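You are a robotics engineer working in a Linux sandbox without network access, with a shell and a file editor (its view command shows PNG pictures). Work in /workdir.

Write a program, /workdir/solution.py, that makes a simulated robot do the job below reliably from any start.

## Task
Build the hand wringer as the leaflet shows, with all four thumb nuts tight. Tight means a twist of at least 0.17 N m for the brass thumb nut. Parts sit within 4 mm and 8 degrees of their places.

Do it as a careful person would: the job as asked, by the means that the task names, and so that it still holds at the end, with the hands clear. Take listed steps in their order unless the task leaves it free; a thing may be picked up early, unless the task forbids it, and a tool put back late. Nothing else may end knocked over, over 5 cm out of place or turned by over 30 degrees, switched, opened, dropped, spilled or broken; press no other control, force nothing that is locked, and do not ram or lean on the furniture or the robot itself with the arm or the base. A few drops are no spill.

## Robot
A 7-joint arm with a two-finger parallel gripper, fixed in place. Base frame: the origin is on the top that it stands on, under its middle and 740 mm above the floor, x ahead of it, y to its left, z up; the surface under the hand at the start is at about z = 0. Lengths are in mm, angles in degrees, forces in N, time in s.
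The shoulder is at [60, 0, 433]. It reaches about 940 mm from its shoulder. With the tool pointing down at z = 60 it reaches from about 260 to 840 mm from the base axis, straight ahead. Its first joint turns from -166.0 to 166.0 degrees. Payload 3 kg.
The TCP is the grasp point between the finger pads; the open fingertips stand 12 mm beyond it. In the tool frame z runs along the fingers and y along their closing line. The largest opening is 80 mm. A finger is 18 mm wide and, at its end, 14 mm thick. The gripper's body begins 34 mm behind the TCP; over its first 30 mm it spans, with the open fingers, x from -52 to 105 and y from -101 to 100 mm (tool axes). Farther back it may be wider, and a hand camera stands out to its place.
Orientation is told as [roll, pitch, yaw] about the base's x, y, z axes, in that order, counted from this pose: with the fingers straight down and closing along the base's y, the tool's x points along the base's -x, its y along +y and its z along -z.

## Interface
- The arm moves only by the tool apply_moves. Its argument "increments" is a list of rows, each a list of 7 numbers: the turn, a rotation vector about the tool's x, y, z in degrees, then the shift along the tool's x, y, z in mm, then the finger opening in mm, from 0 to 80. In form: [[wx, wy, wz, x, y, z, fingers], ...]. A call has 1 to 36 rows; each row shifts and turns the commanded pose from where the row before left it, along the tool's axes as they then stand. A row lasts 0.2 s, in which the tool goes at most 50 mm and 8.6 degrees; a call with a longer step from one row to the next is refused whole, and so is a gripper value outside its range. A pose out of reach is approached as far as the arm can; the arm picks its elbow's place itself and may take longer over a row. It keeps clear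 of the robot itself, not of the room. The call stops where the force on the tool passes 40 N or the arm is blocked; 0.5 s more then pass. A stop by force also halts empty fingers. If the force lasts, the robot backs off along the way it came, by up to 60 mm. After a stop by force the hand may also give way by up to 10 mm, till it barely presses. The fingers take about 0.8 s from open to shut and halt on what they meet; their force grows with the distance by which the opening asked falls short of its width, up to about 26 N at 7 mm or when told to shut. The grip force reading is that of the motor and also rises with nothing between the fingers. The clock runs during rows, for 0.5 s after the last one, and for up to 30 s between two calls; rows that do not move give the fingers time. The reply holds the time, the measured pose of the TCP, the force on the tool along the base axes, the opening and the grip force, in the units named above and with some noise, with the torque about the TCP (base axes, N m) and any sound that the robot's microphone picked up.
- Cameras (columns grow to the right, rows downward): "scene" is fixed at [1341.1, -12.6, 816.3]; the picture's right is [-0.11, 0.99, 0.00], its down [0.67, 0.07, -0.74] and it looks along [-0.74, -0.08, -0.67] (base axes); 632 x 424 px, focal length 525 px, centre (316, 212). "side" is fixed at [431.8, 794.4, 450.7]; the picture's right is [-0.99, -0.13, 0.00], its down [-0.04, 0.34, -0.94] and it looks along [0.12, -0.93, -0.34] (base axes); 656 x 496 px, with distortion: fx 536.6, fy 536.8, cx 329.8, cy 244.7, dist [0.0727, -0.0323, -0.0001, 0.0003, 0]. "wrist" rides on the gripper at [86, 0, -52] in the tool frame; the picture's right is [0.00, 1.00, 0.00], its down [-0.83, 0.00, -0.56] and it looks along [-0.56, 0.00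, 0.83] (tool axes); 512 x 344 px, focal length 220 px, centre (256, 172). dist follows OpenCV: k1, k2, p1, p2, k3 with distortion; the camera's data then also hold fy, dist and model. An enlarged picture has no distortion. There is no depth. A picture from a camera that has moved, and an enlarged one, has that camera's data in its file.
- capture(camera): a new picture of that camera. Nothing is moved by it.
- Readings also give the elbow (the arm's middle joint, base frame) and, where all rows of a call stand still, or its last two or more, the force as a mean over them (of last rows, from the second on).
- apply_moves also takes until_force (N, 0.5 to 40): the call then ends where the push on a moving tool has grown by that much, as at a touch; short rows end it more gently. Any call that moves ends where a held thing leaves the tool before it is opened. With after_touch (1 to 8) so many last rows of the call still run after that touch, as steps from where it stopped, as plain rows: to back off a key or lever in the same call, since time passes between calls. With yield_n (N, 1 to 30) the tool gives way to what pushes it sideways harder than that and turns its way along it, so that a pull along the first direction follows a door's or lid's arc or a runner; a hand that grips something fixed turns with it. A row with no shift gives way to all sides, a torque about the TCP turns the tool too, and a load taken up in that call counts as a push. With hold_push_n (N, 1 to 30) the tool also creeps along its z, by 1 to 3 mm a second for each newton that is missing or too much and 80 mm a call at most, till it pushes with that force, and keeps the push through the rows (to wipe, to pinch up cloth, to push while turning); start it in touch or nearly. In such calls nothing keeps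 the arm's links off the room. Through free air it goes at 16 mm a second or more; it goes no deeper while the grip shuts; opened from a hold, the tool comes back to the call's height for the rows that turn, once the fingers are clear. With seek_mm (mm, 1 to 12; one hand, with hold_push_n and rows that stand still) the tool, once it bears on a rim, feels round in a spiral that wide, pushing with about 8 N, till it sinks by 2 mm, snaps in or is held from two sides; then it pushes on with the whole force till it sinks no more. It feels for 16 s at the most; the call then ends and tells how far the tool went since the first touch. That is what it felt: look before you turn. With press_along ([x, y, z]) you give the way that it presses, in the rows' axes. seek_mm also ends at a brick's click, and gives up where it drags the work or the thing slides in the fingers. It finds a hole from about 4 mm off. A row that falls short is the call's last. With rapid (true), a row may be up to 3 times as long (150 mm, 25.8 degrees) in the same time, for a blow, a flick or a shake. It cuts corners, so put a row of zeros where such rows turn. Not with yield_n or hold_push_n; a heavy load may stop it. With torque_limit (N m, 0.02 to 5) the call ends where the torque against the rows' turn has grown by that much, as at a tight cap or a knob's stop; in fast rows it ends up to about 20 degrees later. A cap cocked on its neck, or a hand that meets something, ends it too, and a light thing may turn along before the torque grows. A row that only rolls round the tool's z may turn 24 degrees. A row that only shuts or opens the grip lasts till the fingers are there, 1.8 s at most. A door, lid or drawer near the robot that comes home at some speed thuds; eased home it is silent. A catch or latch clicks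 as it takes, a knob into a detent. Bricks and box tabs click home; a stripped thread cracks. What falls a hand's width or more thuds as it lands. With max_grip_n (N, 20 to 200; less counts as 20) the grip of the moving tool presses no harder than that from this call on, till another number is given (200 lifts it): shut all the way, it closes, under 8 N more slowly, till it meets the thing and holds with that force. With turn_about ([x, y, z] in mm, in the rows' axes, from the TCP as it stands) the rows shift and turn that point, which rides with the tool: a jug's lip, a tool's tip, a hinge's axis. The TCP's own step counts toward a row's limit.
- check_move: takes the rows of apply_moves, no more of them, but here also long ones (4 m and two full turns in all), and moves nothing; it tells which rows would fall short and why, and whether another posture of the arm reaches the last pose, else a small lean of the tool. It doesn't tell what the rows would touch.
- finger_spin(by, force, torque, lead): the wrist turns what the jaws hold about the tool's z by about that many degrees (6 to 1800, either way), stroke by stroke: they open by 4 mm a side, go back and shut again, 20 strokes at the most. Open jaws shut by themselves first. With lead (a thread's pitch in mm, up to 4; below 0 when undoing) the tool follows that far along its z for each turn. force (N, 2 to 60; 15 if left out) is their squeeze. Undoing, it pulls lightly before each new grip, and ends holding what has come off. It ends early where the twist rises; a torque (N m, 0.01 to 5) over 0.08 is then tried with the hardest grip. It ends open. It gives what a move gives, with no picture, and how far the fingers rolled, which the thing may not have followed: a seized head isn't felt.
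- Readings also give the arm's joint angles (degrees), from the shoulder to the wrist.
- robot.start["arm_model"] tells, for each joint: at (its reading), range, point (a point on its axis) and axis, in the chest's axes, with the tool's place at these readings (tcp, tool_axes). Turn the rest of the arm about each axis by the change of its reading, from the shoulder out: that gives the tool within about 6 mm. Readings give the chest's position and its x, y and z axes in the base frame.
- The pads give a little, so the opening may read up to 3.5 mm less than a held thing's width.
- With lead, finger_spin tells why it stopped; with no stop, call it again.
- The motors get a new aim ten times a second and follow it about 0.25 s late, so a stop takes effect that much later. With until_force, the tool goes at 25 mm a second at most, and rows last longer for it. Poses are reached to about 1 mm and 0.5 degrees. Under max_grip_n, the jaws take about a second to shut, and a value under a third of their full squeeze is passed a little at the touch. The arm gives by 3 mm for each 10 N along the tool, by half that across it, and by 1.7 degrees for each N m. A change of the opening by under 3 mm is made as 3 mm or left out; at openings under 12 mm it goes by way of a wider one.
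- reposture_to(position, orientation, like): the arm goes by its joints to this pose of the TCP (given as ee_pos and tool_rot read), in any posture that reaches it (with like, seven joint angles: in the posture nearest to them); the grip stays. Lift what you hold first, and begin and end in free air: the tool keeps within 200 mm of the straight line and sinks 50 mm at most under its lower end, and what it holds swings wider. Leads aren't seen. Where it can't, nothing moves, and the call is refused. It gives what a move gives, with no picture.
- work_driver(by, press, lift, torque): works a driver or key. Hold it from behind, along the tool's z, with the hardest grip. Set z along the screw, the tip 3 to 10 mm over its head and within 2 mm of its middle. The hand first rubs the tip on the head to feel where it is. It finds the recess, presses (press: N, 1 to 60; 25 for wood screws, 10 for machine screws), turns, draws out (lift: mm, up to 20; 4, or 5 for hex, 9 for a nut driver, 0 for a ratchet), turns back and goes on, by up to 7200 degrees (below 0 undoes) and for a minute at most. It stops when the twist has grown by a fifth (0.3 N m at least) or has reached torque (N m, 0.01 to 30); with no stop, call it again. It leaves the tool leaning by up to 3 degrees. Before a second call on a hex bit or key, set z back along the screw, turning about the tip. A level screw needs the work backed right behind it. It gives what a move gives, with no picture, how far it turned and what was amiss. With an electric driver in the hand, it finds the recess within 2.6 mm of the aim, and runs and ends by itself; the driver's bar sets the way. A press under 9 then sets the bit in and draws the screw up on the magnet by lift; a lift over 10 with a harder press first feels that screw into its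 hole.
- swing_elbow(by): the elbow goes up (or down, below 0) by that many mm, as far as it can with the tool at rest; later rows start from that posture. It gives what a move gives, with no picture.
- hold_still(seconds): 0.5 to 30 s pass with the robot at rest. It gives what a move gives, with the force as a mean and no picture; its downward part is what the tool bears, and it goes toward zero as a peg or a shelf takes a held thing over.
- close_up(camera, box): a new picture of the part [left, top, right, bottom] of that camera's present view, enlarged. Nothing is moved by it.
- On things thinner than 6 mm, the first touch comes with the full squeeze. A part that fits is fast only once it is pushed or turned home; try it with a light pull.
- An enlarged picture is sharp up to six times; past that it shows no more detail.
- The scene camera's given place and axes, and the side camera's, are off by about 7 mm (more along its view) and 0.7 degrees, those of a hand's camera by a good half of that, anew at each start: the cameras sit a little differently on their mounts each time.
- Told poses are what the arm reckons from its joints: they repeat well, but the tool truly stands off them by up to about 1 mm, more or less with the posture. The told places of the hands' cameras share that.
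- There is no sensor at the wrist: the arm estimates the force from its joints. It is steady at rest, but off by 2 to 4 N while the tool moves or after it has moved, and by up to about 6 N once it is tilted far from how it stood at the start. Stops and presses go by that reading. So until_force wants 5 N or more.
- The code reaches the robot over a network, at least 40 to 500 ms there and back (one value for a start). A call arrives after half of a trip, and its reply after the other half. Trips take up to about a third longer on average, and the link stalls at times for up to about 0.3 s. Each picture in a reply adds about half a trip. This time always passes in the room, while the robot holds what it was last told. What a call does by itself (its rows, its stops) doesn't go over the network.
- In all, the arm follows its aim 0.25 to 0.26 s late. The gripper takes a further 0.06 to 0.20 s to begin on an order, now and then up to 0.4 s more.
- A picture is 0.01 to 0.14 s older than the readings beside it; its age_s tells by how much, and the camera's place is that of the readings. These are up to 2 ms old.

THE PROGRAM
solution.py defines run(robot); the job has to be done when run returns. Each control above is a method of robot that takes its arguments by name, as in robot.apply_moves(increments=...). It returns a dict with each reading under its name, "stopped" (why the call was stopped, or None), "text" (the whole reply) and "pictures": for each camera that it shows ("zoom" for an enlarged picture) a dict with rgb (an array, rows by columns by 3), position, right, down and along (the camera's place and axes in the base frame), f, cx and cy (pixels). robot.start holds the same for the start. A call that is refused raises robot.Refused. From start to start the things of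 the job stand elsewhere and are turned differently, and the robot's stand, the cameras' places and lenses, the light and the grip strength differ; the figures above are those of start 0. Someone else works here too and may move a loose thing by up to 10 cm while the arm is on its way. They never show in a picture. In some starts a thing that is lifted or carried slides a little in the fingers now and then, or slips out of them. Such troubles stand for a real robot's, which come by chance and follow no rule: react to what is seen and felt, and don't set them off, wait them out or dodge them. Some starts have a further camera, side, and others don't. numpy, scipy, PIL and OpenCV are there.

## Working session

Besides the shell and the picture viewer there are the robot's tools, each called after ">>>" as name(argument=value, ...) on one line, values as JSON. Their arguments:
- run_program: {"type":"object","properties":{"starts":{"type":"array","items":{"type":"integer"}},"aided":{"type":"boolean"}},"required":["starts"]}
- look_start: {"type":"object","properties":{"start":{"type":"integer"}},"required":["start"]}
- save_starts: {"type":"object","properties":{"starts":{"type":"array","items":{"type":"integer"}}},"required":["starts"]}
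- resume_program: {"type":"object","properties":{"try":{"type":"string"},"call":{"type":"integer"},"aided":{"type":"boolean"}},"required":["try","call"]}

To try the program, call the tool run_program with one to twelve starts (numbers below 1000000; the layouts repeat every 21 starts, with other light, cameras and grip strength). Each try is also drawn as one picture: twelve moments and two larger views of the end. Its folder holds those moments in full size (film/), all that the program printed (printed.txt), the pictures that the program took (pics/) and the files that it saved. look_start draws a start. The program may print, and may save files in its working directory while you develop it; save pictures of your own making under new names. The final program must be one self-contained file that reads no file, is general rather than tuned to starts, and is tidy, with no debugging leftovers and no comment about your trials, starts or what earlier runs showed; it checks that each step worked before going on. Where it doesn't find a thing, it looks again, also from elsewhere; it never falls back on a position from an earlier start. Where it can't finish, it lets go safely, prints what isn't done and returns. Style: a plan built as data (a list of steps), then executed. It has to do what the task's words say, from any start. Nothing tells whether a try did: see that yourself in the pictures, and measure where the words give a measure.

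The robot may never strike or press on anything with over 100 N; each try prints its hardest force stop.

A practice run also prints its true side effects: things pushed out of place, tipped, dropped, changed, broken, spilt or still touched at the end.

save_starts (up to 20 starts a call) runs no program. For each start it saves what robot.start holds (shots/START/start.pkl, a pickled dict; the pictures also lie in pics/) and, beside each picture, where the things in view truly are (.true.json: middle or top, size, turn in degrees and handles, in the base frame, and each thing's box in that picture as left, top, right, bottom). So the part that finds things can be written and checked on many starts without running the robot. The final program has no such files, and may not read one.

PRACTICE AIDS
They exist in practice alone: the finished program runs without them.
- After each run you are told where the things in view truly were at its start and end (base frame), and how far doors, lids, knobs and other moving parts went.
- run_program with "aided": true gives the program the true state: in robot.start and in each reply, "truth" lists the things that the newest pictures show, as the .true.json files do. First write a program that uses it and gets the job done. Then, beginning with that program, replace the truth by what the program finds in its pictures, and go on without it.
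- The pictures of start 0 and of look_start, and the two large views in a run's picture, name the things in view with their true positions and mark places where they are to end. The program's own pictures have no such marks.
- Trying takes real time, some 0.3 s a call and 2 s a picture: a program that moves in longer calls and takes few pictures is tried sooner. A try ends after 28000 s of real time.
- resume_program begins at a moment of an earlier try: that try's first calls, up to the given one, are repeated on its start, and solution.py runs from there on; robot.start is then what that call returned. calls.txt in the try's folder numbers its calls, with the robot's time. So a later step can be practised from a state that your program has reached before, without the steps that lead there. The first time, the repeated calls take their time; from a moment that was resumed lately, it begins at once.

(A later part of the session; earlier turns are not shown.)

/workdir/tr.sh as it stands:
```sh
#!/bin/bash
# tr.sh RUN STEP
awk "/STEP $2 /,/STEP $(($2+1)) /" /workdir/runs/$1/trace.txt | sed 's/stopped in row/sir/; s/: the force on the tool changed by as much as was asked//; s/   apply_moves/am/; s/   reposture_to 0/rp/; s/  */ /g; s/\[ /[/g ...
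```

>>> run_program(starts=[112,113,114,115,116,117,118,119,120,121,122,123], aided=true)

```text
start 112: the program ran to its end; ended at 1184 s after 695 calls; force stops 0; side effects: none; picture: runs/062_start112/film.png
truly, at the start (base frame, mm): wringer frame middle [541.0, -265.0, 75.0], turned 149.0 degrees; drip tray middle [242.0, 63.0, 7.0], turned -142.0 degrees; crank roller middle [763.0, -509.0, 40.0], turned -128.0 degrees; top roller middle [724.0, -443.0, 40.0], turned -128.0 degrees; lower block middle [530.0, 52.0, 7.0], turned 150.0 degrees; upper block middle [550.0, -71.0, 11.0], turned 128.0 degrees; rubber buffer middle [454.0, 57.0, 8.0], turned 132.0 degrees; cheek yoke middle [421.0, -30.0, 5.0], turned -144.0 degrees; feed board middle [742.0, -135.0, 5.0], turned 134.0 degrees; lower block middle [503.0, 122.0, 7.0], turned 122.0 degrees; upper block middle [364.0, 47.0, 11.0], turned 122.0 degrees; rubber buffer middle [449.0, 124.0, 8.0], turned 131.0 degrees; cheek yoke middle [371.0, -70.0, 5.0], turned -109.0 degrees; feed board middle [719.0, -233.0, 5.0], turned 139.0 degrees; brass thumb nut middle [358.0, -179.0, 7.0], turned 149.0 degrees; brass thumb nut middle [299.0, -11.0, 7.0], turned 170.0 degrees
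truly, at the end (base frame, mm): wringer frame middle [541.0, -266.0, 75.0], turned 148.0 degrees; drip tray middle [540.0, -265.0, 17.0], turned 148.0 degrees; crank roller middle [516.0, -251.0, 46.0], turned 148.0 degrees; top roller middle [540.0, -265.0, 82.0], turned -32.0 degrees; lower block middle [636.0, -324.0, 27.0], turned 148.0 degrees; upper block middle [636.0, -324.0, 105.0], turned 148.0 degrees; rubber buffer middle [636.0, -324.0, 115.0], turned 176.0 degrees; cheek yoke middle [635.0, -324.0, 130.0], turned 149.0 degrees; feed board middle [512.0, -311.0, 53.0], turned 148.0 degrees; lower block middle [445.0, -207.0, 27.0], turned 148.0 degrees; upper block middle [445.0, -207.0, 105.0], turned 148.0 degrees; rubber buffer middle [445.0, -207.0, 115.0], turned 85.0 degrees; cheek yoke middle [446.0, -207.0, 130.0], turned 149.0 degrees; feed board middle [568.0, -220.0, 53.0], turned 148.0 degrees; brass thumb nut middle [623.0, -345.0, 142.0], turned 129.0 degrees; brass thumb nut middle [432.0, -228.0, 142.0], turned 152.0 degrees
[695 s16] DONE
[695 s16] calls 695 real 1237

start 113: the program ran to its end; ended at 570 s after 282 calls; force stops 0; side effects: none; picture: runs/062_start113/film.png
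truly, at the start (base frame, mm): wringer frame middle [556.0, -265.0, 75.0], turned 134.0 degrees; drip tray middle [249.0, 47.0, 7.0], turned -128.0 degrees; crank roller middle [757.0, -487.0, 40.0], turned -144.0 degrees; top roller middle [737.0, -413.0, 40.0], turned -144.0 degrees; lower block middle [532.0, 33.0, 7.0], turned 127.0 degrees; upper block middle [559.0, -90.0, 11.0], turned 171.0 degrees; rubber buffer middle [461.0, -29.0, 8.0], turned 137.0 degrees; cheek yoke middle [383.0, -11.0, 5.0], turned -113.0 degrees; feed board middle [740.0, -150.0, 5.0], turned 133.0 degrees; lower block middle [467.0, 95.0, 7.0], turned 140.0 degrees; upper block middle [427.0, -132.0, 11.0], turned 102.0 degrees; rubber buffer middle [387.0, 124.0, 8.0], turned 104.0 degrees; cheek yoke middle [375.0, -82.0, 5.0], turned -143.0 degrees; feed board middle [707.0, -229.0, 5.0], turned 128.0 degrees; brass thumb nut middle [377.0, -162.0, 7.0], turned 132.0 degrees; brass thumb nut middle [333.0, -128.0, 7.0], turned 160.0 degrees
truly, at the end (base frame, mm): wringer frame middle [556.0, -265.0, 75.0], turned 134.0 degrees; drip tray middle [557.0, -265.0, 17.0], turned 135.0 degrees; crank roller middle [738.0, -194.0, 53.0], turned 122.0 degrees; top roller middle [720.0, -391.0, 40.0], turned -144.0 degrees; lower block middle [478.0, -185.0, 27.0], turned 134.0 degrees; upper block middle [559.0, -90.0, 11.0], turned 171.0 degrees; rubber buffer middle [461.0, -29.0, 8.0], turned 137.0 degrees; cheek yoke middle [383.0, -11.0, 5.0], turned -113.0 degrees; feed board middle [737.0, -146.0, 5.0], turned 132.0 degrees; lower block middle [634.0, -346.0, 27.0], turned 134.0 degrees; upper block middle [431.0, -74.0, 11.0], turned -136.0 degrees; rubber buffer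 middle [387.0, 124.0, 8.0], turned 104.0 degrees; cheek yoke middle [375.0, -82.0, 5.0], turned -143.0 degrees; feed board middle [707.0, -229.0, 5.0], turned 128.0 degrees; brass thumb nut middle [377.0, -162.0, 7.0], turned 132.0 degrees; brass thumb nut middle [333.0, -128.0, 7.0], turned 160.0 degrees
[145 s2] Setback: the lower block is no longer where it lay.
[219 s3] Setback: the frame is no longer where it stood.
[227 s3] Setback: the frame is no longer where it stood.
[268 s3] Setback: the frame is no longer where it stood.
[276 s3] Setback: the frame is no longer where it stood.
[276 s3] Setback: there is no free way for the arm.
[276 s3] Setback: there is no free way for the arm.
[276 s3] Setback: there is no free way for the arm.
[276 s3] Setback: there is no free way for the arm.
[276 s3] Setback: there is no free way for the arm.
[276 s3] Setback: there is no free way for the arm.
[276 s3] GAVE UP
[282 s3] calls 282 real 584

start 114: the program ran to its end; ended at 1584 s after 863 calls; force stops 0; side effects: none; picture: runs/062_start114/film.png
truly, at the start (base frame, mm): wringer frame middle [539.0, -217.0, 75.0], turned 130.0 degrees; drip tray middle [257.0, 42.0, 7.0], turned -116.0 degrees; crank roller middle [779.0, -488.0, 40.0], turned -118.0 degrees; top roller middle [729.0, -429.0, 40.0], turned -118.0 degrees; lower block middle [536.0, 26.0, 7.0], turned 135.0 degrees; upper block middle [462.0, -50.0, 11.0], turned 127.0 degrees; rubber buffer middle [435.0, 160.0, 8.0], turned 111.0 degrees; cheek yoke middle [401.0, -9.0, 5.0], turned -141.0 degrees; feed board middle [703.0, -127.0, 5.0], turned 137.0 degrees; lower block middle [461.0, 91.0, 7.0], turned 116.0 degrees; upper block middle [500.0, 51.0, 11.0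], turned 138.0 degrees; rubber buffer middle [389.0, 108.0, 8.0], turned 111.0 degrees; cheek yoke middle [364.0, -81.0, 5.0], turned -149.0 degrees; feed board middle [671.0, -177.0, 5.0], turned 135.0 degrees; brass thumb nut middle [376.0, -230.0, 7.0], turned 157.0 degrees; brass thumb nut middle [304.0, -108.0, 7.0], turned 144.0 degrees
truly, at the end (base frame, mm): wringer frame middle [538.0, -218.0, 75.0], turned 130.0 degrees; drip tray middle [537.0, -218.0, 17.0], turned 130.0 degrees; crank roller middle [519.0, -197.0, 46.0], turned 130.0 degrees; top roller middle [537.0, -217.0, 82.0], turned 130.0 degrees; lower block middle [466.0, -132.0, 27.0], turned -50.0 degrees; upper block middle [465.0, -132.0, 105.0], turned -50.0 degrees; rubber buffer middle [465.0, -132.0, 115.0], turned 61.0 degrees; cheek yoke middle [609.0, -304.0, 130.0], turned -50.0 degrees; feed board middle [579.0, -183.0, 53.0], turned 130.0 degrees; lower block middle [610.0, -304.0, 27.0], turned 130.0 degrees; upper block middle [609.0, -303.0, 105.0], turned 130.0 degrees; rubber buffer middle [609.0, -303.0, 115.0], turned 123.0 degrees; cheek yoke middle [465.0, -132.0, 130.0], turned 130.0 degrees; feed board middle [496.0, -252.0, 53.0], turned 130.0 degrees; brass thumb nut middle [590.0, -320.0, 142.0], turned 111.0 degrees; brass thumb nut middle [446.0, -148.0, 142.0], turned 65.0 degrees
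[110 s1] Setback: the lower block has slipped out of the jaws.
[164 s2] Setback: the lower block has slipped out of the jaws.
[672 s14] Setback: the thumb nut has slipped out of the jaws.
[695 s14] Setback: the thumb nut has slipped out of the jaws.
[775 s15] Setback: the feed board has slipped out of the jaws.
[863 s16] DONE
[863 s16] calls 863 real 1466

start 115: the program ran to its end; ended at 1335 s after 763 calls; force stops 0; side effects: none; picture: runs/062_start115/film.png
truly, at the start (base frame, mm): wringer frame middle [536.0, 163.0, 75.0], turned -168.0 degrees; drip tray middle [102.0, 287.0, 7.0], turned -97.0 degrees; crank roller middle [799.0, 191.0, 40.0], turned -97.0 degrees; top roller middle [731.0, 228.0, 40.0], turned -97.0 degrees; lower block middle [343.0, 380.0, 7.0], turned -168.0 degrees; upper block middle [258.0, 252.0, 11.0], turned 166.0 degrees; rubber buffer middle [285.0, 390.0, 8.0], turned 148.0 degrees; cheek yoke middle [192.0, 208.0, 5.0], turned -90.0 degrees; feed board middle [528.0, 381.0, 5.0], turned 174.0 degrees; lower block middle [277.0, 337.0, 7.0], turned 159.0 degrees; upper block middle [212.0, 292.0, 11.0], turned 175.0 degrees; rubber buffer middle [206.0, 336.0, 8.0], turned -163.0 degrees; cheek yoke middle [332.0, 185.0, 5.0], turned -69.0 degrees; feed board middle [553.0, 305.0, 5.0], turned -178.0 degrees; brass thumb nut middle [298.0, 114.0, 7.0], turned -168.0 degrees; brass thumb nut middle [195.0, 166.0, 7.0], turned 166.0 degrees
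truly, at the end (base frame, mm): wringer frame middle [536.0, 163.0, 75.0], turned -168.0 degrees; drip tray middle [535.0, 162.0, 17.0], turned -168.0 degrees; crank roller middle [508.0, 157.0, 46.0], turned -168.0 degrees; top roller middle [536.0, 162.0, 82.0], turned -168.0 degrees; lower block middle [426.0, 140.0, 27.0], turned -168.0 degrees; upper block middle [426.0, 139.0, 105.0], turned -168.0 degrees; rubber buffer middle [426.0, 139.0, 115.0], turned 114.0 degrees; cheek yoke middle [427.0, 140.0, 130.0], turned 12.0 degrees; feed board middle [525.0, 215.0, 53.0], turned -168.0 degrees; lower block middle [646.0, 186.0, 27.0], turned 12.0 degrees; upper block middle [646.0, 185.0, 105.0], turned -168.0 degrees; rubber buffer middle [646.0, 185.0, 115.0], turned -152.0 degrees; cheek yoke middle [645.0, 186.0, 130.0], turned -168.0 degrees; feed board middle [547.0, 110.0, 53.0], turned -168.0 degrees; brass thumb nut middle [651.0, 161.0, 142.0], turned -154.0 degrees; brass thumb nut middle [431.0, 115.0, 142.0], turned -167.0 degrees
[108 s1] Setback: the jaws have not closed on the lower block.
[204 s3] Setback: the crank roller has slid in the jaws.
[763 s16] DONE
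[763 s16] calls 763 real 1432

start 116: the program ran to its end; ended at 1333 s after 751 calls; force stops 0; side effects: none; picture: runs/062_start116/film.png
truly, at the start (base frame, mm): wringer frame middle [478.0, -249.0, 75.0], turned 127.0 degrees; drip tray middle [265.0, 131.0, 7.0], turned -125.0 degrees; crank roller middle [683.0, -517.0, 40.0], turned -137.0 degrees; top roller middle [654.0, -445.0, 40.0], turned -137.0 degrees; lower block middle [466.0, 0.0, 7.0], turned 130.0 degrees; upper block middle [540.0, -4.0, 11.0], turned 123.0 degrees; rubber buffer middle [384.0, 27.0, 8.0], turned 158.0 degrees; cheek yoke middle [333.0, -18.0, 5.0], turned -137.0 degrees; feed board middle [646.0, -121.0, 5.0], turned 132.0 degrees; lower block middle [417.0, -36.0, 7.0], turned 132.0 degrees; upper block middle [441.0, 91.0, 11.0], turned 126.0 degrees; rubber buffer middle [280.0, 39.0, 8.0], turned 157.0 degrees; cheek yoke middle [269.0, -20.0, 5.0], turned -141.0 degrees; feed board middle [597.0, -181.0, 5.0], turned 133.0 degrees; brass thumb nut middle [344.0, -98.0, 7.0], turned 127.0 degrees; brass thumb nut middle [208.0, -110.0, 7.0], turned 148.0 degrees
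truly, at the end (base frame, mm): wringer frame middle [477.0, -247.0, 75.0], turned 127.0 degrees; drip tray middle [476.0, -247.0, 17.0], turned 127.0 degrees; crank roller middle [459.0, -225.0, 46.0], turned 127.0 degrees; top roller middle [477.0, -248.0, 82.0], turned 127.0 degrees; lower block middle [545.0, -337.0, 27.0], turned 127.0 degrees; upper block middle [544.0, -337.0, 105.0], turned 127.0 degrees; rubber buffer middle [544.0, -338.0, 115.0], turned 122.0 degrees; cheek yoke middle [544.0, -337.0, 130.0], turned -53.0 degrees; feed board middle [519.0, -215.0, 53.0], turned 127.0 degrees; lower block middle [409.0, -158.0, 27.0], turned 127.0 degrees; upper block middle [409.0, -158.0, 105.0], turned 127.0 degrees; rubber buffer middle [408.0, -159.0, 115.0], turned -149.0 degrees; cheek yoke middle [409.0, -158.0, 130.0], turned -53.0 degrees; feed board middle [433.0, -280.0, 53.0], turned 127.0 degrees; brass thumb nut middle [429.0, -143.0, 142.0], turned 99.0 degrees; brass thumb nut middle [389.0, -173.0, 142.0], turned 141.0 degrees
[228 s5] Setback: the upper block is no longer where it lay.
[547 s12] Setback: the nut is not yet tight.
[751 s16] DONE
[751 s16] calls 751 real 1385

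start 117: the program ran to its end; ended at 1341 s after 782 calls; force stops 0; side effects: none; picture: runs/062_start117/film.png
truly, at the start (base frame, mm): wringer frame middle [439.0, -237.0, 75.0], turned 125.0 degrees; drip tray middle [256.0, 130.0, 7.0], turned -118.0 degrees; crank roller middle [776.0, -416.0, 40.0], turned -133.0 degrees; top roller middle [742.0, -346.0, 40.0], turned -133.0 degrees; lower block middle [444.0, -3.0, 7.0], turned 136.0 degrees; upper block middle [389.0, 13.0, 11.0], turned 161.0 degrees; rubber buffer middle [409.0, 86.0, 8.0], turned 126.0 degrees; cheek yoke middle [310.0, -7.0, 5.0], turned -114.0 degrees; feed board middle [658.0, -131.0, 5.0], turned 124.0 degrees; lower block middle [469.0, 82.0, 7.0], turned 130.0 degrees; upper block middle [344.0, 44.0, 11.0], turned 122.0 degrees; rubber buffer middle [335.0, 96.0, 8.0], turned 145.0 degrees; cheek yoke middle [256.0, -22.0, 5.0], turned -140.0 degrees; feed board middle [600.0, -177.0, 5.0], turned 135.0 degrees; brass thumb nut middle [219.0, -141.0, 7.0], turned 164.0 degrees; brass thumb nut middle [294.0, -95.0, 7.0], turned 115.0 degrees
truly, at the end (base frame, mm): wringer frame middle [439.0, -237.0, 75.0], turned 125.0 degrees; drip tray middle [438.0, -236.0, 17.0], turned 125.0 degrees; crank roller middle [424.0, -214.0, 46.0], turned 125.0 degrees; top roller middle [439.0, -237.0, 82.0], turned 125.0 degrees; lower block middle [503.0, -329.0, 27.0], turned 125.0 degrees; upper block middle [503.0, -329.0, 105.0], turned 125.0 degrees; rubber buffer middle [502.0, -329.0, 115.0], turned 145.0 degrees; cheek yoke middle [502.0, -329.0, 130.0], turned -55.0 degrees; feed board middle [483.0, -206.0, 53.0], turned 125.0 degrees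; lower block middle [376.0, -145.0, 27.0], turned 125.0 degrees; upper block middle [375.0, -144.0, 105.0], turned 125.0 degrees; rubber buffer middle [375.0, -144.0, 115.0], turned -166.0 degrees; cheek yoke middle [375.0, -144.0, 130.0], turned -55.0 degrees; feed board middle [395.0, -267.0, 53.0], turned 125.0 degrees; brass thumb nut middle [482.0, -343.0, 142.0], turned -148.0 degrees; brass thumb nut middle [355.0, -159.0, 142.0], turned -89.0 degrees
[634 s15] Setback: something is in the way of the jaws at the feed board.
[705 s16] Setback: the feed board doesn't sit in its seat.
[782 s16] DONE
[782 s16] calls 782 real 1313

start 118: the program ran to its end; ended at 1524 s after 809 calls; force stops 0; side effects: none; picture: runs/062_start118/film.png
truly, at the start (base frame, mm): wringer frame middle [574.0, -268.0, 75.0], turned 131.0 degrees; drip tray middle [243.0, 91.0, 7.0], turned -148.0 degrees; crank roller middle [796.0, -449.0, 40.0], turned -120.0 degrees; top roller middle [748.0, -389.0, 40.0], turned -120.0 degrees; lower block middle [559.0, 62.0, 7.0], turned 100.0 degrees; upper block middle [336.0, -51.0, 11.0], turned 99.0 degrees; rubber buffer middle [426.0, 163.0, 8.0], turned 127.0 degrees; cheek yoke middle [414.0, -44.0, 5.0], turned -112.0 degrees; feed board middle [744.0, -125.0, 5.0], turned 134.0 degrees; lower block middle [533.0, -6.0, 7.0], turned 152.0 degrees; upper block middle [468.0, 83.0, 11.0], turned 147.0 degrees; rubber buffer middle [406.0, 44.0, 8.0], turned 127.0 degrees; cheek yoke middle [351.0, -219.0, 5.0], turned -141.0 degrees; feed board middle [659.0, -160.0, 5.0], turned 135.0 degrees; brass thumb nut middle [309.0, -140.0, 7.0], turned 154.0 degrees; brass thumb nut middle [347.0, 24.0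, 7.0], turned 131.0 degrees
truly, at the end (base frame, mm): wringer frame middle [573.0, -268.0, 75.0], turned 131.0 degrees; drip tray middle [573.0, -268.0, 17.0], turned 130.0 degrees; crank roller middle [555.0, -246.0, 46.0], turned 131.0 degrees; top roller middle [573.0, -267.0, 82.0], turned 131.0 degrees; lower block middle [500.0, -183.0, 27.0], turned -49.0 degrees; upper block middle [500.0, -183.0, 105.0], turned 131.0 degrees; rubber buffer middle [500.0, -183.0, 115.0], turned 78.0 degrees; cheek yoke middle [647.0, -353.0, 130.0], turned -49.0 degrees; feed board middle [533.0, -303.0, 53.0], turned 131.0 degrees; lower block middle [646.0, -354.0, 27.0], turned 131.0 degrees; upper block middle [647.0, -353.0, 105.0], turned 131.0 degrees; rubber buffer middle [647.0, -352.0, 115.0], turned 175.0 degrees; cheek yoke middle [501.0, -183.0, 130.0], turned -50.0 degrees; feed board middle [614.0, -233.0, 53.0], turned 131.0 degrees; brass thumb nut middle [627.0, -369.0, 142.0], turned -180.0 degrees; brass thumb nut middle [481.0, -199.0, 142.0], turned 111.0 degrees
[73 s0] Setback: the drip tray has slipped out of the jaws.
[389 s10] Setback: the yoke has slipped out of the jaws.
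[691 s15] Setback: the feed board has slipped out of the jaws.
[712 s15] Setback: the feed board has slipped out of the jaws.
[809 s16] DONE
[809 s16] calls 809 real 1505

start 119: the program ran to its end; ended at 1507 s after 740 calls; force stops 0; side effects: none; picture: runs/062_start119/film.png
truly, at the start (base frame, mm): wringer frame middle [557.0, 204.0, 75.0], turned 174.0 degrees; drip tray middle [130.0, 330.0, 7.0], turned -65.0 degrees; crank roller middle [862.0, 180.0, 40.0], turned -73.0 degrees; top roller middle [784.0, 187.0, 40.0], turned -73.0 degrees; lower block middle [372.0, 383.0, 7.0], turned -178.0 degrees; upper block middle [333.0, 321.0, 11.0], turned 179.0 degrees; rubber buffer middle [235.0, 413.0, 8.0], turned 164.0 degrees; cheek yoke middle [264.0, 264.0, 5.0], turned -109.0 degrees; feed board middle [655.0, 423.0, 5.0], turned -176.0 degrees; lower block middle [297.0, 389.0, 7.0], turned -154.0 degrees; upper block middle [266.0, 318.0, 11.0], turned 170.0 degrees; rubber buffer middle [239.0, 370.0, 8.0], turned -178.0 degrees; cheek yoke middle [356.0, 256.0, 5.0], turned -79.0 degrees; feed board middle [615.0, 344.0, 5.0], turned 175.0 degrees; brass thumb nut middle [319.0, 159.0, 7.0], turned -156.0 degrees; brass thumb nut middle [212.0, 167.0, 7.0], turned -168.0 degrees
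truly, at the end (base frame, mm): wringer frame middle [557.0, 204.0, 75.0], turned 174.0 degrees; drip tray middle [556.0, 203.0, 17.0], turned 173.0 degrees; crank roller middle [529.0, 207.0, 46.0], turned 174.0 degrees; top roller middle [556.0, 204.0, 82.0], turned -7.0 degrees; lower block middle [669.0, 191.0, 27.0], turned 174.0 degrees; upper block middle [445.0, 216.0, 105.0], turned 173.0 degrees; rubber buffer middle [445.0, 216.0, 115.0], turned 116.0 degrees; cheek yoke middle [669.0, 191.0, 130.0], turned 173.0 degrees; feed board middle [550.0, 150.0, 53.0], turned 173.0 degrees; lower block middle [446.0, 216.0, 27.0], turned 173.0 degrees; upper block middle [668.0, 191.0, 105.0], turned 174.0 degrees; rubber buffer middle [668.0, 190.0, 115.0], turned 129.0 degrees; cheek yoke middle [446.0, 216.0, 130.0], turned 173.0 degrees; feed board middle [562.0, 257.0, 53.0], turned 174.0 degrees; brass thumb nut middle [665.0, 166.0, 142.0], turned 167.0 degrees; brass thumb nut middle [443.0, 191.0, 142.0], turned 168.0 degrees
[68 s0] Setback: the jaws have not closed on the drip tray.
[96 s0] Setback: the drip tray has slid in the jaws.
[740 s16] DONE
[740 s16] calls 740 real 1360

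start 120: the program ran to its end; ended at 1598 s after 753 calls; force stops 0; side effects: none; picture: runs/062_start120/film.png
truly, at the start (base frame, mm): wringer frame middle [566.0, -245.0, 75.0], turned 136.0 degrees; drip tray middle [222.0, -5.0, 7.0], turned -116.0 degrees; crank roller middle [800.0, -413.0, 40.0], turned -140.0 degrees; top roller middle [775.0, -340.0, 40.0], turned -140.0 degrees; lower block middle [581.0, -93.0, 7.0], turned 141.0 degrees; upper block middle [499.0, -3.0, 11.0], turned 155.0 degrees; rubber buffer middle [358.0, 71.0, 8.0], turned 130.0 degrees; cheek yoke middle [442.0, -65.0, 5.0], turned -133.0 degrees; feed board middle [719.0, -137.0, 5.0], turned 139.0 degrees; lower block middle [535.0, 88.0, 7.0], turned 130.0 degrees; upper block middle [391.0, 18.0, 11.0], turned 136.0 degrees; rubber buffer middle [448.0, 154.0, 8.0], turned 112.0 degrees; cheek yoke middle [398.0, -107.0, 5.0], turned -138.0 degrees; feed board middle [671.0, -177.0, 5.0], turned 135.0 degrees; brass thumb nut middle [347.0, -43.0, 7.0], turned 140.0 degrees; brass thumb nut middle [356.0, -123.0, 7.0], turned 150.0 degrees
truly, at the end (base frame, mm): wringer frame middle [566.0, -245.0, 75.0], turned 136.0 degrees; drip tray middle [565.0, -245.0, 17.0], turned 136.0 degrees; crank roller middle [546.0, -225.0, 46.0], turned 136.0 degrees; top roller middle [566.0, -245.0, 82.0], turned -44.0 degrees; lower block middle [485.0, -167.0, 27.0], turned 136.0 degrees; upper block middle [646.0, -323.0, 105.0], turned 136.0 degrees; rubber buffer middle [486.0, -167.0, 115.0], turned 55.0 degrees; cheek yoke middle [647.0, -323.0, 130.0], turned -44.0 degrees; feed board middle [528.0, -283.0, 53.0], turned 136.0 degrees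; lower block middle [646.0, -323.0, 27.0], turned 136.0 degrees; upper block middle [485.0, -167.0, 105.0], turned 136.0 degrees; rubber buffer middle [645.0, -324.0, 115.0], turned 128.0 degrees; cheek yoke middle [486.0, -166.0, 130.0], turned -44.0 degrees; feed board middle [603.0, -206.0, 53.0], turned -44.0 degrees; brass thumb nut middle [468.0, -185.0, 142.0], turned 136.0 degrees; brass thumb nut middle [628.0, -341.0, 142.0], turned 103.0 degrees
[753 s16] DONE
[753 s16] calls 753 real 1432

start 121: the program ran to its end; ended at 6770 s after 3373 calls; force stops 0; side effects: wr nut0 on the floor; picture: runs/062_start121/film.png
truly, at the start (base frame, mm): wringer frame middle [496.0, -332.0, 75.0], turned 136.0 degrees; drip tray middle [256.0, 83.0, 7.0], turned -120.0 degrees; crank roller middle [701.0, -567.0, 40.0], turned -148.0 degrees; top roller middle [688.0, -491.0, 40.0], turned -148.0 degrees; lower block middle [462.0, -33.0, 7.0], turned 139.0 degrees; upper block middle [408.0, -75.0, 11.0], turned 124.0 degrees; rubber buffer middle [312.0, -36.0, 8.0], turned 120.0 degrees; cheek yoke middle [373.0, -118.0, 5.0], turned -144.0 degrees; feed board middle [666.0, -191.0, 5.0], turned 133.0 degrees; lower block middle [415.0, 11.0, 7.0], turned 136.0 degrees; upper block middle [383.0, -36.0, 11.0], turned 138.0 degrees; rubber buffer middle [402.0, 79.0, 8.0], turned 113.0 degrees; cheek yoke middle [289.0, -76.0, 5.0], turned -139.0 degrees; feed board middle [631.0, -293.0, 5.0], turned 128.0 degrees; brass thumb nut middle [333.0, -170.0, 7.0], turned 164.0 degrees; brass thumb nut middle [305.0, -217.0, 7.0], turned 148.0 degrees
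truly, at the end (base frame, mm): wringer frame middle [496.0, -333.0, 75.0], turned 135.0 degrees; drip tray middle [495.0, -333.0, 17.0], turned 135.0 degrees; crank roller middle [475.0, -314.0, 46.0], turned 135.0 degrees; top roller middle [496.0, -333.0, 82.0], turned -45.0 degrees; lower block middle [576.0, -412.0, 27.0], turned 135.0 degrees; upper block middle [416.0, -255.0, 105.0], turned 135.0 degrees; rubber buffer middle [417.0, -255.0, 115.0], turned -45.0 degrees; cheek yoke middle [576.0, -412.0, 130.0], turned 135.0 degrees; feed board middle [666.0, -191.0, 5.0], turned 133.0 degrees; lower block middle [416.0, -254.0, 27.0], turned 135.0 degrees; upper block middle [575.0, -412.0, 105.0], turned 135.0 degrees; rubber buffer middle [575.0, -412.0, 115.0], turned 141.0 degrees; cheek yoke middle [416.0, -255.0, 130.0], turned -45.0 degrees; feed board middle [631.0, -293.0, 5.0], turned 128.0 degrees; brass thumb nut middle [3233.0, 672.0, -728.0], turned 23.0 degrees; brass thumb nut middle [558.0, -429.0, 142.0], turned 134.0 degrees
[73 s0] Setback: the drip tray has slipped out of the jaws.
[124 s1] Setback: the lower block has slipped out of the jaws.
[179 s2] Setback: the lower block has slipped out of the jaws.
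[562 s12] Setback: the thumb nut has slipped out of the jaws.
[758 s12] Setback: the thumb nut has slipped out of the jaws.
[1380 s13] Setback: the thumb nut has slipped out of the jaws.
[1835 s13] Setback: the thumb nut has slipped out of the jaws.
[2024 s14] Setback: the arm can't get at the thumb nut.
[2199 s14] Setback: the arm can't get at the thumb nut.
[2330 s14] Setback: the arm can't get at the thumb nut.
[2543 s14] Setback: the arm can't get at the thumb nut.
[2774 s14] Setback: the arm can't get at the thumb nut.
[2822 s14] Setback: the arm can't get at the thumb nut.
[3058 s14] Setback: the arm can't get at the thumb nut.
[3092 s14] Setback: the arm can't get at the thumb nut.
[3340 s14] Setback: the arm can't get at the thumb nut.
[3372 s14] Setback: the arm can't get at the thumb nut.
[3372 s14] GAVE UP
[3373 s14] calls 3373 real 4736

start 122: the program ran to its end; ended at 2153 s after 1039 calls; force stops 1, the hardest at 40 N; side effects: none; picture: runs/062_start122/film.png
truly, at the start (base frame, mm): wringer frame middle [479.0, -265.0, 75.0], turned 131.0 degrees; drip tray middle [213.0, 130.0, 7.0], turned -139.0 degrees; crank roller middle [739.0, -436.0, 40.0], turned -106.0 degrees; top roller middle [678.0, -389.0, 40.0], turned -106.0 degrees; lower block middle [439.0, -25.0, 7.0], turned 112.0 degrees; upper block middle [411.0, -91.0, 11.0], turned 134.0 degrees; rubber buffer middle [390.0, 167.0, 8.0], turned 174.0 degrees; cheek yoke middle [291.0, 13.0, 5.0], turned -136.0 degrees; feed board middle [645.0, -118.0, 5.0], turned 140.0 degrees; lower block middle [461.0, 46.0, 7.0], turned 144.0 degrees; upper block middle [363.0, 6.0, 11.0], turned 134.0 degrees; rubber buffer middle [362.0, 120.0, 8.0], turned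 131.0 degrees; cheek yoke middle [341.0, -62.0, 5.0], turned -134.0 degrees; feed board middle [607.0, -178.0, 5.0], turned 138.0 degrees; brass thumb nut middle [330.0, -178.0, 7.0], turned 135.0 degrees; brass thumb nut middle [182.0, -62.0, 7.0], turned 106.0 degrees
truly, at the end (base frame, mm): wringer frame middle [479.0, -265.0, 75.0], turned 131.0 degrees; drip tray middle [478.0, -265.0, 17.0], turned -48.0 degrees; crank roller middle [459.0, -243.0, 46.0], turned 131.0 degrees; top roller middle [478.0, -265.0, 82.0], turned -49.0 degrees; lower block middle [553.0, -349.0, 27.0], turned 131.0 degrees; upper block middle [404.0, -181.0, 105.0], turned 131.0 degrees; rubber buffer middle [552.0, -349.0, 115.0], turned 40.0 degrees; cheek yoke middle [405.0, -180.0, 130.0], turned -49.0 degrees; feed board middle [645.0, -118.0, 5.0], turned 140.0 degrees; lower block middle [405.0, -180.0, 27.0], turned 131.0 degrees; upper block middle [552.0, -349.0, 105.0], turned 131.0 degrees; rubber buffer middle [404.0, -180.0, 115.0], turned 66.0 degrees; cheek yoke middle [552.0, -349.0, 130.0], turned -49.0 degrees; feed board middle [607.0, -178.0, 5.0], turned 138.0 degrees; brass thumb nut middle [340.0, -195.0, 7.0], turned -39.0 degrees; brass thumb nut middle [534.0, -366.0, 142.0], turned 60.0 degrees
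[88 s0] Setback: the jaws have not closed on the thumb nut.
[135 s0] Setback: the drip tray has slid in the jaws.
[211 s2] Setback: the jaws have not closed on the lower block.
[760 s14] Setback: the arm can't get at the thumb nut.
[784 s14] Setback: the arm can't get at the thumb nut.
[837 s14] Setback: the arm can't get at the thumb nut.
[889 s14] Setback: the arm can't get at the thumb nut.
[913 s14] Setback: the arm can't get at the thumb nut.
[938 s14] Setback: the arm can't get at the thumb nut.
[963 s14] Setback: the arm can't get at the thumb nut.
[988 s14] Setback: the arm can't get at the thumb nut.
[1013 s14] Setback: the arm can't get at the thumb nut.
[1038 s14] Setback: the arm can't get at the thumb nut.
[1038 s14] GAVE UP
[1039 s14] calls 1039 real 2449

start 123: the program ran to its end; ended at 1285 s after 737 calls; force stops 0; side effects: none; picture: runs/062_start123/film.png
truly, at the start (base frame, mm): wringer frame middle [515.0, -249.0, 75.0], turned 136.0 degrees; drip tray middle [213.0, 110.0, 7.0], turned -129.0 degrees; crank roller middle [746.0, -444.0, 40.0], turned -125.0 degrees; top roller middle [703.0, -379.0, 40.0], turned -125.0 degrees; lower block middle [464.0, 25.0, 7.0], turned 124.0 degrees; upper block middle [399.0, -2.0, 11.0], turned 110.0 degrees; rubber buffer middle [343.0, 147.0, 8.0], turned 166.0 degrees; cheek yoke middle [378.0, -68.0, 5.0], turned -121.0 degrees; feed board middle [680.0, -126.0, 5.0], turned 134.0 degrees; lower block middle [418.0, 88.0, 7.0], turned 141.0 degrees; upper block middle [305.0, -74.0, 11.0], turned 129.0 degrees; rubber buffer middle [383.0, 61.0, 8.0], turned 131.0 degrees; cheek yoke middle [276.0, 4.0, 5.0], turned -167.0 degrees; feed board middle [591.0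, -150.0, 5.0], turned 129.0 degrees; brass thumb nut middle [322.0, -143.0, 7.0], turned 105.0 degrees; brass thumb nut middle [208.0, -27.0, 7.0], turned 113.0 degrees
truly, at the end (base frame, mm): wringer frame middle [515.0, -249.0, 75.0], turned 136.0 degrees; drip tray middle [514.0, -248.0, 17.0], turned 136.0 degrees; crank roller middle [494.0, -229.0, 46.0], turned 136.0 degrees; top roller middle [515.0, -249.0, 82.0], turned 136.0 degrees; lower block middle [434.0, -172.0, 27.0], turned 136.0 degrees; upper block middle [595.0, -327.0, 105.0], turned 136.0 degrees; rubber buffer middle [434.0, -172.0, 115.0], turned -179.0 degrees; cheek yoke middle [596.0, -327.0, 130.0], turned 136.0 degrees; feed board middle [477.0, -287.0, 53.0], turned 136.0 degrees; lower block middle [596.0, -327.0, 27.0], turned 136.0 degrees; upper block middle [434.0, -171.0, 105.0], turned 136.0 degrees; rubber buffer middle [595.0, -327.0, 115.0], turned 1.0 degrees; cheek yoke middle [434.0, -172.0, 130.0], turned -44.0 degrees; feed board middle [552.0, -210.0, 53.0], turned 136.0 degrees; brass thumb nut middle [578.0, -345.0, 142.0], turned 40.0 degrees; brass thumb nut middle [417.0, -189.0, 142.0], turned 31.0 degrees
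[737 s16] DONE
[737 s16] calls 737 real 1306
```

```bash
cd /workdir; ./tr.sh 062_start113 3 | cut -c1-170 | sed -n '1,200p' | grep -n '' | sed -n '25,130p' | cut -d: -f2-
```

```text
[215] fit 75 crank roller pic 69 score 0.78 at [591.88 -231.72 201.83] yaw 134.7 d [-0.16 -0.68 0.31] [-0.07 0.34 0.24] 0.0s
[215] fit 76 crank roller pic 69 score 0.80 at [594.37 -234.13 202.07] yaw 134.6 d [-3.64 -0.76 0.53] [-0.17 -0.01 0.12] 0.1s
[216] fit 77 frame pic 70 score 0.21 at [555.82 -266.86 0.56] yaw 134.0 d [-0.6 0.94 0.56] [0.03 0.02 -0.29] 0.2s
[217] rp t425 [729. -180.9 316.9] [0.1 19.8 121.8] F [-0.7 0.9 -5.5] w 35.8 g 23.0 q [-14 26 1 104 -24 38 -118] 
[219] fit 78 frame pic 71 score 0.70 at [556.42 -265.99 -0.39] yaw 134.2 d [-0.39 -0.1 -0.39] [0.03 -0.02 -0.16] 1.5s
[219] SETBACK the frame is no longer where it stood
[220] rp t430 [530.7 -238.3 206.3] [13.1 5.8 135.5] F [-0.8 0.7 -5.2] w 35.8 g 23.1 q [-24 19 -1 131 -27 32 -136] 
[221] am 4 t432 [566.1 -203.3 205.8] [13.1 5.8 135.5] F [-1.9 -1.2 -6.2] w 35.8 g 22.5 q [-21 21 1 127 -26 35 -133] 
[223] fit 79 crank roller pic 72 score 0.67 at [591.51 -231.8 200.59] yaw 134.4 d [-0.1 -0.08 0.19] [-0.01 0.05 -0.01] 0.0s
[223] fit 80 crank roller pic 72 score 0.69 at [594.73 -235.01 200.8 ] yaw 134.1 d [-4.65 -0.14 0.37] [-0.05 -0.51 -0.24] 0.2s
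[224] fit 81 frame pic 73 score 0.19 at [556.16 -266.33 0.2 ] yaw 134.1 d [-0.04 0.47 0.2 ] [0.01 0.01 -0.12] 0.3s
[225] rp t437 [729.6 -180.6 317. ] [-0.2 20. 121.7] F [-0.8 0.6 -6.4] w 35.8 g 23.0 q [-15 26 2 104 -24 38 -117] 
[227] fit 82 frame pic 74 score 0.71 at [556.83 -266.07 -0.45] yaw 134.2 d [-0.32 -0.2 -0.44] [0.06 -0.01 -0.02] 2.1s
[227] SETBACK the frame is no longer where it stood
[229] am 4 t442 [736.3 -199.9 312. ] [-6.1 18.5 103.2] F [-2.1 1.4 -5.4] w 35.8 g 23.4 q [-14 28 -1 101 -21 38 -104] 
[230] am 4 t444 [741.7 -220.1 306.4] [-11.5 14.9 84.8] F [-2.3 0.1 -5.4] w 35.8 g 22.8 q [-13 30 -3 99 -17 38 -90] 
[231] am 4 t446 [746. -239.8 301.2] [-14.8 10.1 66.9] F [-1.5 0.4 -5.5] w 35.8 g 23.4 q [-13 33 -6 96 -13 38 -76] 
[232] am 4 t447 [749.3 -259.3 295. ] [-16.6 5. 49.7] F [-2.1 -0.2 -5.3] w 35.8 g 23.2 q [-12 35 -8 93 -9 39 -62] 
[233] am 4 t449 [752.1 -279. 288.7] [-16.7 -0.2 32.9] F [-1.7 0.4 -6.2] w 35.8 g 23.3 q [-10 38 -13 90 -4 39 -50] 
[234] am 4 t451 [754.1 -299.3 282. ] [-15.4 -5.7 16.1] F [-0.7 0.9 -6.6] w 35.8 g 22.7 q [-10 40 -15 88 1 39 -36] 
[235] am 4 t452 [756. -319. 276.2] [-12.2 -9.8 -1.2] F [-1.4 1.3 -6. ] w 35.8 g 23.1 q [-10 43 -17 84 5 41 -23] 
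[236] am 4 t454 [755.7 -339. 268.8] [-7.9 -13.2 -19.4] F [-0.9 0.6 -5.6] w 35.8 g 22.9 q [-10 46 -19 82 10 41 -9] 
[237] am 4 t456 [754.9 -359.2 261.1] [-2.7 -14.3 -37.6] F [-1.5 1.1 -5.2] w 35.8 g 23.3 q [-11 48 -21 78 14 43 5] 
[238] am 4 t457 [753.4 -378.1 254.2] [2.4 -14. -55.6] F [-2.2 0.8 -5.9] w 35.8 g 23.3 q [-11 51 -23 75 19 44 19] 
[239] am 4 t459 [750.9 -398.1 246.1] [7.3 -12.3 -73.7] F [-2.1 0.6 -3.8] w 35.8 g 22.4 q [-12 54 -25 72 23 45 33] 
[240] am 4 t461 [746.9 -416.9 238.3] [10.9 -8.8 -91.4] F [-1.7 0.3 -6.3] w 35.8 g 23.3 q [-13 57 -27 69 27 46 48] 
[241] am 4 t463 [742.6 -435.6 230.8] [13.2 -4.6 -108.6] F [-0.7 0.2 -5.2] w 35.8 g 23.3 q [-14 59 -29 66 30 47 63] 
[242] am 4 t464 [738.5 -454.5 223.2] [14.2 0.5 -125.3] F [-2.6 -0.4 -6.5] w 35.8 g 23.2 q [-16 62 -30 63 34 48 77] 
[243] am 4 t466 [732.4 -472.7 215. ] [13.3 5.3 -142.2] F [-0.6 0.3 -5.3] w 35.8 g 23.6 q [-17 64 -31 60 37 50 92] 
[244] am 12 t469 [732.1 -472.9 76.4] [13.4 5.6 -142.6] F [-1.4 0.3 -6. ] w 35.8 g 22.9 q [-22 82 -27 45 38 44 95] 
[245] am 10 7 t472 [732.3 -473. 52.9] [13.4 5.6 -142.6] F [0.3 0.2 -5.2] w 35.8 g 23.1 q [-24 88 -27 38 37 44 97] 
[246] am 8 7 t476 [733. -472.3 46.8] [13.3 5.5 -142.5] F [-0.4 -0.2 -6.4] w 35.8 g 23.2 q [-25 90 -27 34 36 46 98] 
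[247] am 1 t478 [733.1 -473.3 46.4] [13.3 5.5 -142.5] F [-1.3 -0.3 -0.9] w 40.7 g 0.1 q [-26 90 -27 34 36 46 98] 
[248] am 5 15 t480 [728.5 -471.6 66.6] [13.2 5.5 -142.5] F [-0.2 0.1 -0.3] w 40.7 g 0.0 q [-22 83 -26 46 37 43 94] 
[249] am 7 t482 [707. -460.2 164.4] [13.3 5.5 -142.5] F [-1.7 0.8 -1.7] w 40.7 g 0.1 q [-15 64 -30 70 41 42 88] 
[250] am 1 t491 [707.2 -460.4 164.4] [13.3 5.5 -142.5] F [-1.8 0.7 -1.2] w 47.8 g 0.0 q [-15 64 -30 70 41 42 88] 
[251] rp t493 [705.5 -457.6 214.7] [12.9 5.7 -142.4] F [-0.4 1.1 -1.6] w 47.8 g 0.2 q [-34 52 -2 75 4 39 105] 
[252] am 5 t495 [706.1 -457.7 162.1] [12.9 5.8 -142.3] F [-2.1 0.2 -1.8] w 47.8 g 0.1 q [-34 58 -2 73 5 35 104] 
[254] fit 83 crank roller pic 75 score 0.81 at [765.02 -452.14 39.37] yaw -143.8 d [-0.48 2.32 -0.63] [0. 0.06 -0.16] 0.4s
[255] am 5 t499 [717.7 -464.4 115.5] [12.9 5.8 -142.4] F [-1.6 0.3 -0.2] w 47.8 g 0.1 q [-34 67 -2 63 6 36 104] 
[256] am 15 10.0 t503 [733.6 -473.5 45.8] [12.9 5.7 -142.3] F [-1.3 0.1 -0.4] w 47.8 g 0.0 q [-34 89 -2 32 5 45 105] 
[257] am 1 t505 [733.4 -473.3 45.4] [12.9 5.8 -142.4] F [-1. -0.3 -0.3] w 35.8 g 23.1 q [-34 89 -2 32 5 44 105] 
[258] am 6 25 t507 [733.1 -473.2 74.7] [12.8 5.6 -142.4] F [-0.8 -0.4 -5.3] w 35.8 g 23.0 q [-34 80 -3 45 6 41 105] 
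[259] am 10 t510 [732.2 -472.8 214.1] [12.8 5.6 -142.4] F [-1.1 0.1 -5.7] w 35.8 g 23.5 q [-33 60 -4 61 7 46 104] 
[260] rp t517 [531. -237.2 289.6] [13.3 5.9 135.3] F [0.3 -1. -6.4] w 35.8 g 23.1 q [-26 8 2 131 -23 42 -141] 
[261] am 7 t520 [531.3 -237.3 206.8] [12.9 6. 135.7] F [-1.3 -0.3 -5.3] w 35.8 g 23.1 q [-23 19 -2 132 -27 31 -137] 
[262] am 4 t522 [566.9 -202.2 206.7] [12.9 5.9 135.7] F [-1. -0.5 -6.3] w 35.8 g 22.6 q [-20 21 0 127 -26 35 -133] 
[264] fit 84 crank roller pic 76 score 0.70 at [592.18 -231.11 201.82] yaw 134.4 d [-0.12 -0.61 0.32] [-0.08 0.3 0.09] 0.0s
[264] fit 85 crank roller pic 76 score 0.74 at [595.2 -234.1 202.1] yaw 134.3 d [-4.37 -0.68 0.59] [-0.15 -0.25 -0.05] 0.2s
[265] fit 86 frame pic 77 score 0.25 at [553.74 -265.2 -0.47] yaw 134.2 d [2.79 1.7 -0.47] [0. 0. -0.01] 0.6s
[266] rp t527 [729.8 -181. 316.5] [0.1 20.2 122. ] F [0. 0.3 -6.4] w 35.8 g 22.7 q [-14 26 0 104 -24 38 -118] 
[268] fit 87 frame pic 78 score 0.71 at [556.71 -266.07 -0.44] yaw 134.2 d [0.09 0.18 -0.43] [0.05 0.02 0.01] 1.3s
[268] SETBACK the frame is no longer where it stood
[269] rp t532 [530.7 -237.9 206.8] [13.1 5.9 135.3] F [-0.7 0.2 -5.8] w 35.8 g 23.1 q [-24 19 -1 131 -27 32 -136] 
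[270] am 4 t534 [566.3 -202.9 206.1] [13.1 5.9 135.3] F [-1.9 0.1 -5.5] w 35.8 g 22.8 q [-21 21 1 127 -26 35 -132] 
[272] fit 88 crank roller pic 79 score 0.67 at [591.69 -231.44 201.06] yaw 134.1 d [-0.15 -0.09 0.21] [-0.01 0.14 -0.01] 0.1s
[272] fit 89 crank roller pic 79 score 0.69 at [594.9 -234.71 201.26] yaw 133.9 d [-4.73 -0.12 0.38] [-0.02 -0.54 -0.19] 0.2s
[273] fit 90 frame pic 80 score 0.26 at [555.71 -266.72 0.5 ] yaw 133.8 d [0.21 1.24 0.5 ] [0.02 0.02 -0.33] 0.5s
[274] rp t539 [730.2 -180.2 316.2] [0. 20.1 122. ] F [-2.3 -0.6 -5.4] w 35.8 g 22.9 q [-15 26 2 104 -24 38 -118] 
[276] fit 91 frame pic 81 score 0.70 at [556.42 -266.37 -0.46] yaw 134.1 d [-0.02 0.48 -0.46] [0.09 0.03 -0.04] 1.3s
[276] SETBACK the frame is no longer where it stood
[276] SETBACK there is no free way for the arm
[276] SETBACK there is no free way for the arm
[276] SETBACK there is no free way for the arm
[276] SETBACK there is no free way for the arm
[276] SETBACK there is no free way for the arm
[276] SETBACK there is no free way for the arm
[276] SETBACK there is no free way for the arm
[277] am 36 7 t551 [729.9 -181.3 209.6] [0. 20.1 122. ] F [-0.6 0.1 -3.7] w 35.8 g 23.1 q [-13 37 -1 104 -29 28 -112] 
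[278] am 36 7 t559 [730.1 -182. 102.4] [0. 20.1 122.1] F [-1.1 -0.1 -5.4] w 35.8 g 23.0 q [-10 50 -5 98 -31 20 -107] 
[279] am 34 7 t563 [730.7 -181.9 57.8] [0. 19.9 122. ] F [-1.1 1.4 -3.1] w 35.8 g 23.6 q [-10 57 -6 94 -31 18 -106] sir 17 
[280] am 20 7 t565 [730.3 -182.1 57.8] [0. 20.3 122. ] F [-1.2 0.8 -3.1] w 35.8 g 23.2 q [-10 57 -6 94 -32 17 -105] sir 3 
[281] am 1 t566 [730.7 -182.1 58. ] [-0.1 19.9 122. ] F [-1.1 1.5 -1. ] w 40.7 g 0.0 q [-10 57 -6 94 -31 18 -106] 
[282] am 15 t570 [731. -183.2 280.5] [0. 19.8 122. ] F [-0.9 0.6 -1.8] w 40.7 g 0.1 q [-15 30 2 104 -26 35 -116] 
```

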